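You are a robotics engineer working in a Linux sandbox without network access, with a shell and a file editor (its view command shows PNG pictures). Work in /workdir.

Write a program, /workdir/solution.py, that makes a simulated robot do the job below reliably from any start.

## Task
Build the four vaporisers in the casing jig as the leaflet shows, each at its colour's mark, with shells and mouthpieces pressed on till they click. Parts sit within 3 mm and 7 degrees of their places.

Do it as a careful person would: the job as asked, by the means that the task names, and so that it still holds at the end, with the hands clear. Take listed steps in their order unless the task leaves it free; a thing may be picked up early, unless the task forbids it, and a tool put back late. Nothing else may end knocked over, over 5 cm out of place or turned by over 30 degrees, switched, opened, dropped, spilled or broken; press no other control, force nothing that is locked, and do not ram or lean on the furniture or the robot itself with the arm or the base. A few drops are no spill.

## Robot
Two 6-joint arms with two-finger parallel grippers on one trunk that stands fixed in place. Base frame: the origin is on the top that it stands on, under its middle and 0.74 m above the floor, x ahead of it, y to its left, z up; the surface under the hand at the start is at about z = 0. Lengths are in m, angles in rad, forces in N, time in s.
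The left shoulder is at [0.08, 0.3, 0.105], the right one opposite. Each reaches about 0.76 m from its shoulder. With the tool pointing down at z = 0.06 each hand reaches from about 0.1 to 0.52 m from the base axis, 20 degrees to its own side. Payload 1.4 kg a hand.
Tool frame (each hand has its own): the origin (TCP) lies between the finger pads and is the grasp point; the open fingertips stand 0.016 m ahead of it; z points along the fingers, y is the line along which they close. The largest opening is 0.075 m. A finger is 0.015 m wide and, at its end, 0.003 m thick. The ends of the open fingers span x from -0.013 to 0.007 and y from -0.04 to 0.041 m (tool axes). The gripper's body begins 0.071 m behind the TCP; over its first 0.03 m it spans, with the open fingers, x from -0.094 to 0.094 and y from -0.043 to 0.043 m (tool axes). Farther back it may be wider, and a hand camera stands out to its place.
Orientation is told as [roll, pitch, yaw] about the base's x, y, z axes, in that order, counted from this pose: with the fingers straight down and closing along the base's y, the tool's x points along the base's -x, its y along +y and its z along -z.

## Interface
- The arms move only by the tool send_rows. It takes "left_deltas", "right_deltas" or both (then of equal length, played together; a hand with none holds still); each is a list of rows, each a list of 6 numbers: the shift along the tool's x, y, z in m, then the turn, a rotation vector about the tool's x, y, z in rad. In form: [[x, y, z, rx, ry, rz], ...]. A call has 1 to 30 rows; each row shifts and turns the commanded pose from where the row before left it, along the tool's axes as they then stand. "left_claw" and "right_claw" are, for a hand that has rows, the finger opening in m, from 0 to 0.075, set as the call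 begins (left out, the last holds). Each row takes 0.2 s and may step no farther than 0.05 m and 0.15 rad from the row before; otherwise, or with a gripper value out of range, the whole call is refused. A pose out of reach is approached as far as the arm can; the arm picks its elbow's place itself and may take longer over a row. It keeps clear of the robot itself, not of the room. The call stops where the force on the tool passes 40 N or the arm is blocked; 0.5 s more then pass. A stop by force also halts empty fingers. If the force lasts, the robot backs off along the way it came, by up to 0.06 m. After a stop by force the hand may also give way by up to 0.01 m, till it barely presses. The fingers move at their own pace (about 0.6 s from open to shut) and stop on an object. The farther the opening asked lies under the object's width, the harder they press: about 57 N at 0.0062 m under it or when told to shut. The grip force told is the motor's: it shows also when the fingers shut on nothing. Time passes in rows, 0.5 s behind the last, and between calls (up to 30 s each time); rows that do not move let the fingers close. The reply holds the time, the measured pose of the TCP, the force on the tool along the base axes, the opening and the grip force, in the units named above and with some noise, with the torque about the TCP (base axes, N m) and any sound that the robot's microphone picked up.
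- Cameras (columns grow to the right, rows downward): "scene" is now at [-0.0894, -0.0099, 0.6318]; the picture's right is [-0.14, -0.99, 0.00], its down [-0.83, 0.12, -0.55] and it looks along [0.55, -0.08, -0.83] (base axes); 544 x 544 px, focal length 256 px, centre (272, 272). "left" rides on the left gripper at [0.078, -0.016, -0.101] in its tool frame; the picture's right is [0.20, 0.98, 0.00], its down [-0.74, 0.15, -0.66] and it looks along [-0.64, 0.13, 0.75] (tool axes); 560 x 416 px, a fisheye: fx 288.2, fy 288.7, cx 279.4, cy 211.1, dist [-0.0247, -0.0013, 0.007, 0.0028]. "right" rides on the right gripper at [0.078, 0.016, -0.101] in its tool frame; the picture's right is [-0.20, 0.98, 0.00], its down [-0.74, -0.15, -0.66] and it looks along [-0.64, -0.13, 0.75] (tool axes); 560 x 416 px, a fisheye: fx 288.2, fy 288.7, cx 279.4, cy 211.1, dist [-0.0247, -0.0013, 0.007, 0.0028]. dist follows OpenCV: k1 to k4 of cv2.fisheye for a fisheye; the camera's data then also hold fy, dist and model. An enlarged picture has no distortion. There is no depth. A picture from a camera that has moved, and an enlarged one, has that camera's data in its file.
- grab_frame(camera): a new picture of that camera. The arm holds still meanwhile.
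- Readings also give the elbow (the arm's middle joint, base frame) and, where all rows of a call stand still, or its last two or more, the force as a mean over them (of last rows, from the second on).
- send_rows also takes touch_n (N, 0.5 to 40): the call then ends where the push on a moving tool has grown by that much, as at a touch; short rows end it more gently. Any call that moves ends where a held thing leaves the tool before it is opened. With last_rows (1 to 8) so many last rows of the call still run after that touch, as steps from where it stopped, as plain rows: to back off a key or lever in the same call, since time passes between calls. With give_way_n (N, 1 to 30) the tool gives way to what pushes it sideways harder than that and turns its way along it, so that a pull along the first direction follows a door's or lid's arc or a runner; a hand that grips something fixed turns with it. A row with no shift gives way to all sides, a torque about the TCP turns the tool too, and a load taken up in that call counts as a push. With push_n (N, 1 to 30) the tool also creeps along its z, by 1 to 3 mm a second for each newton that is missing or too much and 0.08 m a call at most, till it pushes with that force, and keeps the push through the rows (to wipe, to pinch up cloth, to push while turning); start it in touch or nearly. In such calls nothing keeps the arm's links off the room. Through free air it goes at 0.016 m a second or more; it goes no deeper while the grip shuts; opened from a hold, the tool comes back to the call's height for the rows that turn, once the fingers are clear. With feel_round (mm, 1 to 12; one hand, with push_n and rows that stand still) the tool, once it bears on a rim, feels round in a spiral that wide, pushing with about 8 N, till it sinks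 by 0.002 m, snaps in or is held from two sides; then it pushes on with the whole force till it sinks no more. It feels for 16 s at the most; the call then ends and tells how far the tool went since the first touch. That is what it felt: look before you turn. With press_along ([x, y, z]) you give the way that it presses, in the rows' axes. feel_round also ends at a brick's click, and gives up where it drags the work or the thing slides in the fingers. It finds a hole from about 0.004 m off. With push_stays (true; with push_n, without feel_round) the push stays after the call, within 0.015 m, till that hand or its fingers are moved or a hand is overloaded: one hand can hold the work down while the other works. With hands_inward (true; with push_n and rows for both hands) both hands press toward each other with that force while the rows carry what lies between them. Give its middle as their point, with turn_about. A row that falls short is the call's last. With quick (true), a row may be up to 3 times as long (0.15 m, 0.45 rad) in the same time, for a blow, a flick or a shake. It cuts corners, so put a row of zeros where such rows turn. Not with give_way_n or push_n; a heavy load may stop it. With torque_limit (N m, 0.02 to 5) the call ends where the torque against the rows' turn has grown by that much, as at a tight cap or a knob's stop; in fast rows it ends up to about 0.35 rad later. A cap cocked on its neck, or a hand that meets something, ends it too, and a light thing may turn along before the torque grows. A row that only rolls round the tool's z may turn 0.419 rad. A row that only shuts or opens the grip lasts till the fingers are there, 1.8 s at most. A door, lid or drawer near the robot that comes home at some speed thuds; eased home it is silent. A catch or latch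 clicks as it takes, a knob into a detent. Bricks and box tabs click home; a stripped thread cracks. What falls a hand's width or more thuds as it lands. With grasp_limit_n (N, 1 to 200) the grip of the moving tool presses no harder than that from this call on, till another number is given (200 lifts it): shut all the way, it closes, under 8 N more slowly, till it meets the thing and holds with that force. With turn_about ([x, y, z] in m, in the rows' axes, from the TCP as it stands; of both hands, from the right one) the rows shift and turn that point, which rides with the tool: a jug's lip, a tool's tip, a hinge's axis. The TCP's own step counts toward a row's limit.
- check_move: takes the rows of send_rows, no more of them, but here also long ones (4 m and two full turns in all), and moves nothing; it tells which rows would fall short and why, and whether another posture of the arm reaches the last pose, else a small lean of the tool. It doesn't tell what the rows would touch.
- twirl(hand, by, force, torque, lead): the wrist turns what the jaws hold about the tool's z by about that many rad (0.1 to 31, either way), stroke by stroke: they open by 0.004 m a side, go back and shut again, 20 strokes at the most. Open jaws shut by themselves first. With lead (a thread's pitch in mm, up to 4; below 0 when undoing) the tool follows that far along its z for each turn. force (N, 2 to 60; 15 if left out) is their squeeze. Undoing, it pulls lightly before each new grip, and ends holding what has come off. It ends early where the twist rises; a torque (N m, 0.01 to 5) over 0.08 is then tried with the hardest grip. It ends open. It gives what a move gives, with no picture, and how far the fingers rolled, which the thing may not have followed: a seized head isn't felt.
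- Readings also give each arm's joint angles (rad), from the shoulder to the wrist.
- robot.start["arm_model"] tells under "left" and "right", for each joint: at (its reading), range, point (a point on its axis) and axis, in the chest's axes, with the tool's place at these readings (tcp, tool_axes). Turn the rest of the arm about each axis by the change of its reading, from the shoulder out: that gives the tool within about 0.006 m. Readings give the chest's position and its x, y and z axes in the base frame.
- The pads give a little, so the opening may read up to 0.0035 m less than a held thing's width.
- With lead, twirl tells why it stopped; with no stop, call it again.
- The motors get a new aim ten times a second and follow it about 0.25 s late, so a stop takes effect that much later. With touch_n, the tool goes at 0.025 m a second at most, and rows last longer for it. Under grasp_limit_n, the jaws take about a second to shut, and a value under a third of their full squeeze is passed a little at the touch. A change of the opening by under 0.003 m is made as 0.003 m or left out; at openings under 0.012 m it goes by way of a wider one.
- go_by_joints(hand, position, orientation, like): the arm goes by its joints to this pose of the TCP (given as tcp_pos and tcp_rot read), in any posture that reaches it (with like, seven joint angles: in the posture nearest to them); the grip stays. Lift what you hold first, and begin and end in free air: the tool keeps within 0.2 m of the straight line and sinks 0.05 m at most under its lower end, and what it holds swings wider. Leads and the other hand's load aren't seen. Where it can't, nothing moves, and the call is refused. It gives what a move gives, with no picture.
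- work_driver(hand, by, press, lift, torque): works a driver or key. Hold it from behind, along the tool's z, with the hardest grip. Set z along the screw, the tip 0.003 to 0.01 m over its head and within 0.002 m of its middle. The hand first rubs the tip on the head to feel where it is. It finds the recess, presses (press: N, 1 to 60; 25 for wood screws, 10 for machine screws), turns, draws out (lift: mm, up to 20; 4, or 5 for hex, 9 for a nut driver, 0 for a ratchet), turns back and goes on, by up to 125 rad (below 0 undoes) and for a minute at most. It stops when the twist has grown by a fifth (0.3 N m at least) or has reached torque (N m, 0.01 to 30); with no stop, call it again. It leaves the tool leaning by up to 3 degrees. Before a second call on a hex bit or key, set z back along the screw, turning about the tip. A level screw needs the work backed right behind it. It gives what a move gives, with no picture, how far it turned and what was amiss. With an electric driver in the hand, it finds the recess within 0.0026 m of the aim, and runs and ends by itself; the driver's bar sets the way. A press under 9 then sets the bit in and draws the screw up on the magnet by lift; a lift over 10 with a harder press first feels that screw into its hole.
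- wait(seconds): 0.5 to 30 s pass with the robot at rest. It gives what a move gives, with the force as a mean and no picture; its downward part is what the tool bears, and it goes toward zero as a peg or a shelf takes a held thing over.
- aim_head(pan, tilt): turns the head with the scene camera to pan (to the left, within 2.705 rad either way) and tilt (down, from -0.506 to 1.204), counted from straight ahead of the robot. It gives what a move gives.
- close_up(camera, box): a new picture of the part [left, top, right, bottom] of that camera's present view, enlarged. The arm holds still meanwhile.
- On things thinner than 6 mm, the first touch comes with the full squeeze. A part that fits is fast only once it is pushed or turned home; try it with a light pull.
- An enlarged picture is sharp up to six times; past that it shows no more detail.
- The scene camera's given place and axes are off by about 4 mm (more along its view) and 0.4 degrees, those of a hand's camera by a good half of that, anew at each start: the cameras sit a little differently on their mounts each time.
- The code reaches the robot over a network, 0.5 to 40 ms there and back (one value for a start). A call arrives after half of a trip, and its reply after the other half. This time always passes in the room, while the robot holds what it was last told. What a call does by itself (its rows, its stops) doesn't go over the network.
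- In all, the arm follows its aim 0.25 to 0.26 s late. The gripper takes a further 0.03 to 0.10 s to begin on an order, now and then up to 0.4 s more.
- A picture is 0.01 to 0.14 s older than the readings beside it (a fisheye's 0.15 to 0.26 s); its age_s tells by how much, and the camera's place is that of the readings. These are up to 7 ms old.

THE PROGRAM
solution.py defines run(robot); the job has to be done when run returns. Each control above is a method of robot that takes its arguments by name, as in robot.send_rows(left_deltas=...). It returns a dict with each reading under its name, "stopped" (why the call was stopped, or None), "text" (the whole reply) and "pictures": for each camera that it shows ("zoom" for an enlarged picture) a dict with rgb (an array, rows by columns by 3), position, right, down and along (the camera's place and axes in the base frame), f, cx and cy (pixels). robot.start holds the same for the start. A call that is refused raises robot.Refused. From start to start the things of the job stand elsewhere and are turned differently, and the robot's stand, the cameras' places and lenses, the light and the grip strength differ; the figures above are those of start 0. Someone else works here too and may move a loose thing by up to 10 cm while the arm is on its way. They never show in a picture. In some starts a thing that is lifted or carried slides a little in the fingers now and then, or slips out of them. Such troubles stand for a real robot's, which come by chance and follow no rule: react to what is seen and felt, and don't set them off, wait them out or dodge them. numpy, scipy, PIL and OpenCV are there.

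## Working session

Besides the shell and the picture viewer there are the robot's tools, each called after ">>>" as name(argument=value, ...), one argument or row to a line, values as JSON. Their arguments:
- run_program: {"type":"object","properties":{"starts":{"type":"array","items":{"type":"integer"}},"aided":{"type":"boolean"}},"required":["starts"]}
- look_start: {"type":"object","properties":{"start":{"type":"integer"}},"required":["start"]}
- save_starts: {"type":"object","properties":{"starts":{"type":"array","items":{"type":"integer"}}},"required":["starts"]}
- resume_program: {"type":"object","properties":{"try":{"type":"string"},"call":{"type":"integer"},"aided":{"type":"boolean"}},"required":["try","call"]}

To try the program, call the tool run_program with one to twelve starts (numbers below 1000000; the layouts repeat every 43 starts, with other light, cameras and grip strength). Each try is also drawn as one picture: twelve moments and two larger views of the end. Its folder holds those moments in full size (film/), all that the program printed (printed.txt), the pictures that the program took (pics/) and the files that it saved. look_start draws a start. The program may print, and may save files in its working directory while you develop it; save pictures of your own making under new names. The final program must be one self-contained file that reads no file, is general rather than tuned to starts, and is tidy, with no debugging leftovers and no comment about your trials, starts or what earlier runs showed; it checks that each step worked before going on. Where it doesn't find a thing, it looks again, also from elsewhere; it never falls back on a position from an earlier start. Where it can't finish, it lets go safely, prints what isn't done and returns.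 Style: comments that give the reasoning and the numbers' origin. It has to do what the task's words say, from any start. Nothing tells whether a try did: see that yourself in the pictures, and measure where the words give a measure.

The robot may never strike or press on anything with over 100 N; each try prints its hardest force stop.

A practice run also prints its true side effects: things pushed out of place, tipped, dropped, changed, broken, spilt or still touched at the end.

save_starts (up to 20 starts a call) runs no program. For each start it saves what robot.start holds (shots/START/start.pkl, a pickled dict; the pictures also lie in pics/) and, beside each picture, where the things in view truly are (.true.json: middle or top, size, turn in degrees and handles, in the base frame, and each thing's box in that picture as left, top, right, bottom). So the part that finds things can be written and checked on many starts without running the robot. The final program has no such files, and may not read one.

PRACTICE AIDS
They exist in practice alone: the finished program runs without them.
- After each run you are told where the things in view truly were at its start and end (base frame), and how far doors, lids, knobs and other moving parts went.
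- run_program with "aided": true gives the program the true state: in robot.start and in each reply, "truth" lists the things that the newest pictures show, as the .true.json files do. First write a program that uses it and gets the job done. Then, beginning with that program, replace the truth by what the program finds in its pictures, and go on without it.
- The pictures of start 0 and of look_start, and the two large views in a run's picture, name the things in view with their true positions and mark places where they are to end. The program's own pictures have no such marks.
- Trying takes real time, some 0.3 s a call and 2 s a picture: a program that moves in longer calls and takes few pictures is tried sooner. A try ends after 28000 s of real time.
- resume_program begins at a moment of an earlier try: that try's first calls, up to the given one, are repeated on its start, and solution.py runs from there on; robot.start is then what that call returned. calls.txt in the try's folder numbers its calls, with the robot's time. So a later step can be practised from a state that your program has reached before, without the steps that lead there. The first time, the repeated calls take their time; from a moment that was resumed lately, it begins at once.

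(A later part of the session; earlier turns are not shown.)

```bash
cd /workdir && ls -la . src dev hist runs && wc -l src/*.py
```

```text
.:
total 56
drwxr-xr-x  9 agent agent 4096 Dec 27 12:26 .
drwxr-xr-x 22 root  root  4096 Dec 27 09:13 ..
-rw-r--r--  1 agent agent   30 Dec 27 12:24 .gitignore
drwxr-xr-x  3 agent agent 4096 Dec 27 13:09 dev
drwxr-xr-x  3 agent agent 4096 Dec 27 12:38 hist
-rw-r--r--  1 agent agent  675 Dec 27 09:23 mont.py
drwxr-xr-x  2 agent agent 4096 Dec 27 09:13 pics
drwxr-xr-x 41 agent agent 4096 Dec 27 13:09 runs
drwxr-xr-x 22 agent agent 4096 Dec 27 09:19 shots
-rw-r--r--  1 agent agent  509 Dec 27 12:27 solution.py
drwxr-xr-x  3 agent agent 4096 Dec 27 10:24 src
drwxr-xr-x  3 agent agent 4096 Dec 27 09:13 start0

dev:
total 116
drwxr-xr-x 3 agent agent 4096 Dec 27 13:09 .
drwxr-xr-x 9 agent agent 4096 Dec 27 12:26 ..
drwxr-xr-x 2 agent agent 4096 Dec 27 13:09 __pycache__
-rw-r--r-- 1 agent agent 2046 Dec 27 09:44 calfit.py
-rw-r--r-- 1 agent agent  178 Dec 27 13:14 cfg.py
-rw-r--r-- 1 agent agent 1651 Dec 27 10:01 detfeat.py
-rw-r--r-- 1 agent agent 2332 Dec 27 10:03 dettest.py
-rw-r--r-- 1 agent agent  446 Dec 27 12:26 ed.py
-rw-r--r-- 1 agent agent 3611 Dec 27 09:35 exp.py
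-rw-r--r-- 1 agent agent   57 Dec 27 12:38 exp_go.py
-rw-r--r-- 1 agent agent 1211 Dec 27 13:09 exp_lean.py
-rw-r--r-- 1 agent agent 1475 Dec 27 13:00 exp_servo.py
-rw-r--r-- 1 agent agent 1888 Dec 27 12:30 exp_stiff.py
-rw-r--r-- 1 agent agent  636 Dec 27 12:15 fits.py
-rw-r--r-- 1 agent agent 1264 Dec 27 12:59 hyst.py
-rw-r--r-- 1 agent agent 1372 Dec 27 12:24 jigfit.py
-rw-r--r-- 1 agent agent 3293 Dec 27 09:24 kin.py
-rw-r--r-- 1 agent agent 1376 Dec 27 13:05 lashfit.py
-rw-r--r-- 1 agent agent 2097 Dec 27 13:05 lashfit2.py
-rw-r--r-- 1 agent agent 1585 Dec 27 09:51 mkobs.py
-rw-r--r-- 1 agent agent 2875 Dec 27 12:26 models.py
-rw-r--r-- 1 agent agent  830 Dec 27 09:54 mos.py
-rw-r--r-- 1 agent agent 1277 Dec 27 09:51 partfit.py
-rw-r--r-- 1 agent agent 1823 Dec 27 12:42 plantest.py
-rw-r--r-- 1 agent agent 1812 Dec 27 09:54 scn.py
-rw-r--r-- 1 agent agent  807 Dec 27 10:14 servo.py
-rw-r--r-- 1 agent agent 2236 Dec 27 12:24 shapefit.py
-rw-r--r-- 1 agent agent  509 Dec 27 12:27 stub.py
-rw-r--r-- 1 agent agent 2397 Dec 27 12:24 viz.py

hist:
total 12
drwxr-xr-x 3 agent agent 4096 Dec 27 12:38 .
drwxr-xr-x 9 agent agent 4096 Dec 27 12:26 ..
drwxr-xr-x 3 agent agent 4096 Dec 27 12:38 src_1240

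runs:
total 164
drwxr-xr-x 41 agent agent 4096 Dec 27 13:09 .
drwxr-xr-x  9 agent agent 4096 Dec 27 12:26 ..
drwxr-xr-x  4 agent agent 4096 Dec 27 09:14 001_start0
drwxr-xr-x  4 agent agent 4096 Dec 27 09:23 003_start0
drwxr-xr-x  4 agent agent 4096 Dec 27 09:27 004_start0
drwxr-xr-x  4 agent agent 4096 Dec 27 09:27 004_start1
drwxr-xr-x  4 agent agent 4096 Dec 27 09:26 004_start10
drwxr-xr-x  4 agent agent 4096 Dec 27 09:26 004_start11
drwxr-xr-x  4 agent agent 4096 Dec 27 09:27 004_start12
drwxr-xr-x  4 agent agent 4096 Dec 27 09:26 004_start13
drwxr-xr-x  4 agent agent 4096 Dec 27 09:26 004_start14
drwxr-xr-x  4 agent agent 4096 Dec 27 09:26 004_start2
drwxr-xr-x  4 agent agent 4096 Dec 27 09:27 004_start3
drwxr-xr-x  4 agent agent 4096 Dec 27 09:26 004_start5
drwxr-xr-x  4 agent agent 4096 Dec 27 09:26 004_start6
drwxr-xr-x  4 agent agent 4096 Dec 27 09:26 004_start7
drwxr-xr-x  4 agent agent 4096 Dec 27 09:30 005_start0
drwxr-xr-x  4 agent agent 4096 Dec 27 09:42 006_start0
drwxr-xr-x  4 agent agent 4096 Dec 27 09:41 006_start10
drwxr-xr-x  4 agent agent 4096 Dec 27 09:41 006_start11
drwxr-xr-x  4 agent agent 4096 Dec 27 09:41 006_start6
drwxr-xr-x  4 agent agent 4096 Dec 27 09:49 007_start0
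drwxr-xr-x  4 agent agent 4096 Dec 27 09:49 007_start1
drwxr-xr-x  4 agent agent 4096 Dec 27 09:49 007_start2
drwxr-xr-x  4 agent agent 4096 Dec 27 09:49 007_start3
drwxr-xr-x  4 agent agent 4096 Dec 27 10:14 008_start0
drwxr-xr-x  4 agent agent 4096 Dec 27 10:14 008_start10
drwxr-xr-x  4 agent agent 4096 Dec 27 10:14 008_start11
drwxr-xr-x  4 agent agent 4096 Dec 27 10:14 008_start6
drwxr-xr-x  5 agent agent 4096 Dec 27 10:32 009_start0
drwxr-xr-x  5 agent agent 4096 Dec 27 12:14 009_start10
drwxr-xr-x  5 agent agent 4096 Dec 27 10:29 009_start11
drwxr-xr-x  5 agent agent 4096 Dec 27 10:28 009_start2
drwxr-xr-x  5 agent agent 4096 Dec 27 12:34 010_start0
drwxr-xr-x  5 agent agent 4096 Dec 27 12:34 010_start2
drwxr-xr-x  5 agent agent 4096 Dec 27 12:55 011_start0
drwxr-xr-x  5 agent agent 4096 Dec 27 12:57 011_start10
drwxr-xr-x  5 agent agent 4096 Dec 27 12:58 011_start11
drwxr-xr-x  5 agent agent 4096 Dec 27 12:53 011_start2
drwxr-xr-x  5 agent agent 4096 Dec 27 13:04 012_start2
drwxr-xr-x  5 agent agent 4096 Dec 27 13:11 013_start2

src:
total 136
drwxr-xr-x 3 agent agent  4096 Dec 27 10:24 .
drwxr-xr-x 9 agent agent  4096 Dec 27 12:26 ..
drwxr-xr-x 2 agent agent  4096 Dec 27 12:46 __pycache__
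-rw-r--r-- 1 agent agent  2387 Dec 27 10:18 a_geom.py
-rw-r--r-- 1 agent agent  4833 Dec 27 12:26 b_shape.py
-rw-r--r-- 1 agent agent  7886 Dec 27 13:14 c_parts.py
-rw-r--r-- 1 agent agent 13668 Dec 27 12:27 d_view.py
-rw-r--r-- 1 agent agent  5111 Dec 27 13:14 devlog.py
-rw-r--r-- 1 agent agent 12659 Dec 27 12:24 e_find.py
-rw-r--r-- 1 agent agent 16209 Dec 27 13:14 f_arm.py
-rw-r--r-- 1 agent agent 21005 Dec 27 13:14 g_plan.py
-rw-r--r-- 1 agent agent 10374 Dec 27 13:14 h_bench.py
-rw-r--r-- 1 agent agent 12241 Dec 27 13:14 i_job.py
   101 src/a_geom.py
    97 src/b_shape.py
   153 src/c_parts.py
   257 src/d_view.py
   104 src/devlog.py
   224 src/e_find.py
   328 src/f_arm.py
   381 src/g_plan.py
   197 src/h_bench.py
   233 src/i_job.py
  2075 total
```

```bash
cd /workdir && cat src/a_geom.py src/b_shape.py src/c_parts.py
```

```text
import functools
import itertools

import cv2
import numpy as np
from scipy.spatial import ConvexHull
from scipy.spatial.transform import Rotation
import devlog as dev  # DEV

# ---------------------------------------------------------------------------
# Geometry. Poses are 4x4 matrices; lengths in m, angles in rad.
# ---------------------------------------------------------------------------
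MM = 0.001
DEG = np.pi / 180
UP = np.array([0.0, 0.0, 1.0])
DOWN = np.diag([-1.0, 1.0, -1.0])  # the tool's axes at roll = pitch = yaw = 0


def norm(v):
    return float(np.sqrt(np.dot(v, v)))


def unit(v):
    return v / (np.linalg.norm(v, axis=-1, keepdims=True) + 1e-12)


def wrap(angle, period=2 * np.pi):
    return (angle + period / 2) % period - period / 2


def skew(v):
    return np.array([[0, -v[2], v[1]], [v[2], 0, -v[0]], [-v[1], v[0], 0]])


def rot(v):
    """Rotation matrix of a rotation vector."""
    return cv2.Rodrigues(np.array(v, float))[0]


def rotvec(R):
    return Rotation.from_matrix(R).as_rotvec()


def rx(a):
    c, s = np.cos(a), np.sin(a)
    return np.array([[1, 0, 0], [0, c, -s], [0, s, c]])


def ry(a):
    c, s = np.cos(a), np.sin(a)
    return np.array([[c, 0, s], [0, 1, 0], [-s, 0, c]])


def rz(a):
    c, s = np.cos(a), np.sin(a)
    return np.array([[c, -s, 0], [s, c, 0], [0, 0, 1]])


def pose(R=None, p=(0, 0, 0)):
    T = np.eye(4)
    if R is not None:
        T[:3, :3] = R
    T[:3, 3] = p
    return T


def shift(x=0.0, y=0.0, z=0.0):
    return pose(None, (x, y, z))


def inv(T):
    return pose(T[:3, :3].T, -T[:3, :3].T @ T[:3, 3])


def apply(T, P):
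    return np.asarray(P) @ T[:3, :3].T + T[:3, 3]


def nudge(T, d):
    """T shifted by d[:3] and turned about its own origin by d[3:], both in the outer axes."""
    return pose(rot(d[3:]) @ T[:3, :3], T[:3, 3] + d[:3])


def gap(A, B):
    """The nudge that takes pose A to pose B."""
    return np.r_[B[:3, 3] - A[:3, 3], rotvec(B[:3, :3] @ A[:3, :3].T)]


def turn6(R):
    """R as it acts on a nudge."""
    return np.kron(np.eye(2), R)


def spread(shifts, turns, R=None):
    """Covariance of a nudge from its deviations in mm and degrees, along the axes R."""
    S = np.diag(np.r_[np.ones(3) * shifts * MM, np.ones(3) * turns * DEG] ** 2)
    return S if R is None else turn6(R) @ S @ turn6(R).T


def ramp(x, lo, hi):
    return np.clip((x - lo) / (hi - lo), 0, 1)
from a_geom import *  # DEV


# ---------------------------------------------------------------------------
# Shapes: every thing is a union of painted convex pieces.
# ---------------------------------------------------------------------------
BENCH, RED, YELLOW, BLUE, PURPLE, WHITE, BLACK, MIXED, LIGHT = range(9)
COLOURS = {RED: "red", YELLOW: "yellow", BLUE: "blue", PURPLE: "purple"}


def ring(z, length, width, radius=0.0, x=0.0, y=0.0):
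    """Corner points (m) of a rounded rectangle given in mm."""
    arc = np.linspace(0, np.pi / 2, 7 if radius > 4.5 else 4 if radius > 0 else 1)
    points = []
    for k, (sx, sy) in enumerate(((1, 1), (-1, 1), (-1, -1), (1, -1))):
        for a in arc + k * np.pi / 2:
            points.append((x + sx * (length / 2 - radius) + radius * np.cos(a),
                           y + sy * (width / 2 - radius) + radius * np.sin(a), z))
    return np.array(points) * MM


def along_edges(A, B, spacing):
    """Evenly spaced points on the segments A-B, with the index of each one's segment."""
    counts = np.maximum(1, np.round(np.linalg.norm(B - A, axis=1) / spacing)).astype(int)
    index = np.repeat(np.arange(len(A)), counts)
    part = np.concatenate([(np.arange(n) + 0.5) / n for n in counts])[:, None]
    return A[index] + part * (B - A)[index], index


class Piece:
    """The convex hull of some points. A rough piece fills space, but its edges are not sought."""

    def __init__(self, paint, *points, dark=False, rough=False):
        self.paint, self.dark, self.rough = paint, dark, rough
        hull = ConvexHull(np.vstack(points))
        self.corners = hull.points[hull.vertices]
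        self.middle, self.span = self.corners.mean(0), (self.corners[:, 2].min(), self.corners[:, 2].max())
        self.planes = np.unique(hull.equations.round(6), axis=0)
        normals = hull.equations[:, :3]
        edges = [(*np.delete(hull.simplices[i], k), i, j)
                 for i, row in enumerate(hull.neighbors) for k, j in enumerate(row)
                 if i < j and normals[i] @ normals[j] < 0.9995]
        a, b, i, j = np.array(edges).T
        self.edges = hull.points[a], hull.points[b], normals[i], normals[j]


class Shape:
    """Pieces, and points on their edges that a picture can be searched for."""

    def __init__(self, pieces, spacing=2 * MM):
        self.pieces = pieces
        self.corners = np.vstack([p.corners for p in pieces])
        self.low, self.high = self.corners.min(0), self.corners.max(0)
        self.centre = (self.low + self.high) / 2
        self.radius = np.linalg.norm(self.corners - self.centre, axis=1).max()
        A, B, n1, n2 = (np.vstack(column) for column in zip(*(p.edges for p in pieces)))
        self.points, i = along_edges(A, B, spacing)
        self.tangents, self.n1, self.n2 = unit(B - A)[i], n1[i], n2[i]
        self.crease = np.abs((self.n1 * self.n2).sum(1) - 0.9) > 0.0999
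        self.exact = np.repeat([not p.rough for p in pieces], [len(p.edges[0]) for p in pieces])[i]
        self.planes = np.vstack([p.planes for p in pieces])
        self.first = np.cumsum([0] + [len(p.planes) for p in pieces[:-1]])
        self.paints = np.array([p.paint for p in pieces])

    def hit(self, T, rays):
        """Depth and piece where rays from the origin first meet the shape at pose T."""
        eye = inv(T)[:3, 3]
        slope = (rays @ T[:3, :3] @ self.planes[:, :3].T).astype(np.float32)
        height = (self.planes[:, :3] @ eye + self.planes[:, 3]).astype(np.float32)
        t = -height / np.where(np.abs(slope) < 1e-9, np.float32(1e-9), slope)
        enter = np.maximum.reduceat(np.where(slope < 0, t, -np.inf), self.first, axis=1)
        leave = np.minimum.reduceat(np.where(slope >= 0, t, np.inf), self.first, axis=1)
        enter[(enter > leave) | (enter < 0)] = np.inf
        nearest = enter.argmin(1)
        return enter[np.arange(len(rays)), nearest], nearest

    def distance(self, P):
        """Signed distance of points from the shape; a little too small beside corners."""
        heights = P @ self.planes[:, :3].T + self.planes[:, 3]
        return np.maximum.reduceat(heights, self.first, axis=1).min(1)


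def block(paint, z0, z1, *outline, rough=False, **place):
    return Piece(paint, ring(z0, *outline, **place), ring(z1, *outline, **place), rough=rough)


def filler(z0, z1, *outline, **place):
    return block(MIXED, z0, z1, *outline, rough=True, **place)


def hollow(paint, z, *outline, facing=1, deep=0.0):
    """The mouth of a hollow in a face at height z: a dark film, with its edge `deep` down a chamfer."""
    piece = Piece(paint, ring(z - 0.03, *outline), ring(z + 0.03, *outline), dark=True)
    edge = ring(z - facing * deep, *outline)
    normal = np.tile(facing * UP, (len(edge), 1))
    piece.edges = edge, np.roll(edge, 1, 0), normal, normal
    return piece
from b_shape import *  # DEV

# ---------------------------------------------------------------------------
# The things of the job. Sizes are in mm, measured from their outlines in enlarged pictures.
# A part's origin is the middle of its underside as built, z up, x along its length.
# ---------------------------------------------------------------------------
BODY = (38, 24, 9)  # length, width and corner radius of cap, shell and mouthpiece
SPIGOT = (33.7, 19.5, 7)  # what cap and mouthpiece push into the shell


def inset(outline, by):
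    return tuple(size - k * by for size, k in zip(outline, (2, 2, 1)))


def cap_shape(paint):
    spigot = Piece(paint, ring(10, *SPIGOT), ring(16, *SPIGOT), ring(17.2, *inset(SPIGOT, 1.5)))
    return Shape([block(paint, 0, 10, *BODY), spigot, hollow(paint, 17.2, 28.4, 13.5, 1.8)])


def shell_shape(paint):
    return Shape([block(paint, 0, 61.9, *BODY), block(WHITE, 61.9, 67.1, *BODY), block(paint, 67.1, 73.2, *BODY),
                  hollow(paint, 73.2, 33.9, 19.8, 7, deep=0.8), hollow(paint, 0, 33.9, 19.8, 7, facing=-1, deep=0.8)])


def mouthpiece_shape(paint):
    root, tip = (23.6, 11.1, 5), (22.8, 10.5, 5)
    return Shape([Piece(paint, ring(0, *inset(SPIGOT, 1.1)), ring(1.1, *SPIGOT), ring(5, *SPIGOT)),
                  Piece(paint, ring(5, *BODY), ring(12.7, *BODY), ring(19.3, *root)),
                  Piece(paint, ring(19.3, *root), ring(30.1, *tip), ring(31.5, *inset(tip, 1.4))),
                  hollow(paint, 0, 26, 13, 4, facing=-1), hollow(BLACK, 31.5, 8.1, 2.8, 1.3)])


def core_shape(_):
    """Battery towards -x, circuit board towards +x, pad and pin on top. The cell between
    battery and pad mirrors whatever is near, so it has no paint."""
    pad, battery = (31.5, 18.4, 8), (21.3, 13.1, 1.6)
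    return Shape([Piece(WHITE, ring(38, *pad), ring(69.6, *pad), ring(70.5, *inset(pad, 0.9))),
                  Piece(BLUE, ring(3.4, *inset(battery, 1), x=-1.7), ring(4.4, *battery, x=-1.7),
                        ring(20.5, *battery, x=-1.7), ring(21.5, *inset(battery, 1), x=-1.7)),
                  filler(21.5, 38, 21.8, 13, 6, x=-1.1), block(BLACK, 0, 38, 1, 12.1, x=12.2),
                  block(WHITE, 70.5, 80, 2.3, 2.3, 1.1), hollow(WHITE, 70.5, 9.2, 9.2, 4.5)])


def seal_shape(_):
    boss = (15.9, 9.4, 2.9)
    return Shape([block(WHITE, 0, 2.1, 32, 18.3, 6.6),
                  Piece(WHITE, ring(2.1, *boss), ring(13.1, *boss), ring(13.6, *inset(boss, 0.5))),
                  hollow(BLACK, 13.6, 3.3, 3.3, 1.6)], spacing=1.5 * MM)


PITCH = 62  # from nest to nest
PLATE = 6  # the jig's top
NEST = 5.9  # a nest's rim over the plate


def jig_shape():
    """x runs from the red to the purple nest, y away from the marks; z = 0 is the bench.
    The plate's sides mirror the mat, so only its top has edges."""
    pieces = [block(WHITE, PLATE - 0.1, PLATE, 263.2, 71.5, y=-6.05), filler(0, PLATE - 0.1, 263.2, 71.5, y=-6.05)]
    for k, colour in enumerate(COLOURS):
        x = (k - 1.5) * PITCH
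        pieces += [block(BLACK, PLATE, PLATE + NEST, 52.1, 38.05, 4.3, x=x),
                   filler(PLATE + NEST, PLATE + NEST + 0.05, 41, 27, 10, x=x),
                   block(colour, PLATE - 0.1, PLATE + 0.05, 36, 12.9, x=x, y=-30.5)]
    return Shape(pieces, spacing=3 * MM)


JIG = jig_shape()

# Sections through a finger: z, x from, x to, inner and outer face counted from the opening.
FINGER = [(16, -7.2, 5.5, -0.1, 2.8), (-11.1, -30.9, 5.2, 0.85, 7.9), (-46, -62.3, 4.9, 3.0, 22.8),
          (-56, -94, 4.9, 3.5, 26), (-75, -94, 4.9, 3.5, 26)]


def fingers_shape(opening):
    """The gripper as its own camera sees it, in the tool's frame."""
    pieces = [filler(-100, -71, 112, 90, x=-38)]
    for side in (1, -1):
        cuts = [np.array([(x, side * (opening / MM / 2 + y), z) for x in (x0, x1) for y in (y0, y1)]) * MM
                for z, x0, x1, y0, y1 in FINGER]
        pieces += [Piece(BLACK, *cuts[:2]), Piece(BLACK, *cuts[1:3]), Piece(MIXED, *cuts[2:], rough=True)]
    shape = Shape(pieces); shape.opening = float(opening); return shape  # DEV
    return Shape(pieces)


RACK = Shape([block(BLACK, 0, 4, 244, 40)]
             + [block(BLACK, 4, 20, 42, 28, 3, x=(k - 1.5) * PITCH) for k in range(4)], spacing=3 * MM)
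LEAFLET = Shape([Piece(WHITE, ring(0, 424, 190, y=95), ring(258, 424, 4, y=152))], spacing=6 * MM)
LID_HANDLE = block(BLUE, 90, 111.3, 15.3, 55.2, 4)
LID = Shape([LID_HANDLE, filler(0, 92, 118, 200)], spacing=6 * MM)
POLE_FOOT = Shape([block(MIXED, 0, 45, 110, 110, 54)], spacing=1)
ARM_FOOT = Shape([block(MIXED, 0, 135, 72, 72, 30, x=4)], spacing=1)
UPPER_ARM = Shape([block(MIXED, 10, 300, 80, 80, 15)], spacing=1)
ARM_PLATE = Shape([block(BLACK, 0, 3, 72, 204)], spacing=1)


class Kind:
    """A kind of part; heights are in mm over the jig's plate, angles in degrees.

    level: the height of its underside when built; entry: the same when it just clears what it goes onto.
    rests: the ways it may be found, as (turn from upright, how usual).
    lies: those in which it may be laid down, as (turn, cost); tips_back: tilts from which it falls upright.
    lean: the most that the tool may lean to build it in; lever: how far beside it the wrist may then be.
    drop: it is let go so far over its place, because the fingers cannot follow it there.
    """

    def __init__(self, name, build, level, entry, rests, lies, tips_back=(), lean=31, lever=30, drop=0,
                 squeeze=200):
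        self.name, self.level, self.rise = name, level * MM, (entry - level) * MM
        self.coloured, self.symmetric = build not in (core_shape, seal_shape), build is not core_shape
        self.shapes = {paint: build(paint) for paint in (COLOURS if self.coloured else [WHITE])}
        self.centre = next(iter(self.shapes.values())).centre
        self.rests = [(np.eye(3), 1.0)] + rests
        # (turn at rest, tilt at which it is let go, cost)
        self.ways_down = [(np.eye(3), 0.0, 0.3 * (not self.symmetric))] + [(R, 0.0, cost) for R, cost in lies] \
            + [(np.eye(3), sign * tilt * DEG, tilt / 20) for tilt in tips_back for sign in (1, -1)]
        self.lean, self.lever, self.drop, self.squeeze = lean * DEG, lever * MM, drop * MM, squeeze


def sides(turn, degrees, weight):
    return [(turn(sign * degrees * DEG), weight) for sign in (1, -1)]


CAP = Kind("end cap", cap_shape, 0, NEST, [(rx(np.pi), 0.5), (rx(90 * DEG), 0.4)],
           sides(rx, 90, 2), tips_back=(15, 30), lean=50, lever=150, drop=5)
CORE = Kind("core", core_shape, 3, 17.2, sides(rx, 86, 1) + sides(rx, 69, 0.9) + sides(ry, 86, 0.8)
            + sides(ry, 67, 0.9), sides(rx, 86, 0), lean=60, lever=100)
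SHELL = Kind("shell", shell_shape, 10, 82, [(rx(90 * DEG), 1), (ry(90 * DEG), 0.5), (rx(np.pi), 0.6)],
             sides(rx, 90, 0))
SEAL = Kind("top seal", seal_shape, 73.5, 83.2, [(rx(np.pi), 0.4), (rx(110 * DEG), 0.5)],
            sides(rx, 110, 2), tips_back=(15, 30), lever=150, drop=4.5, squeeze=10)
MOUTHPIECE = Kind("mouthpiece", mouthpiece_shape, 78.2, 86.5, [(rx(111 * DEG), 1), (rx(np.pi), 0.4)],
                  sides(rx, 111, 0), tips_back=(12, 24))
STEPS = (CAP, CORE, SHELL, SEAL, MOUTHPIECE)  # the leaflet's order


class Thing:
    """Something on the bench. T is its pose, None while it has not been found."""

    def __init__(self, name, shape, T=None, kind=None, paint=None):
        self.name, self.shape, self.T, self.kind, self.paint = name, shape, T, kind, paint
        self.doubt = None  # covariance of T

    @property
    def middle(self):
        return apply(self.T, self.shape.centre)


def new_parts():
    return [Thing(f"{COLOURS[colour]} {kind.name}" if kind.coloured else kind.name,
                  kind.shapes[colour if kind.coloured else WHITE], None, kind, colour if kind.coloured else WHITE)
            for kind in STEPS for colour in COLOURS]
```

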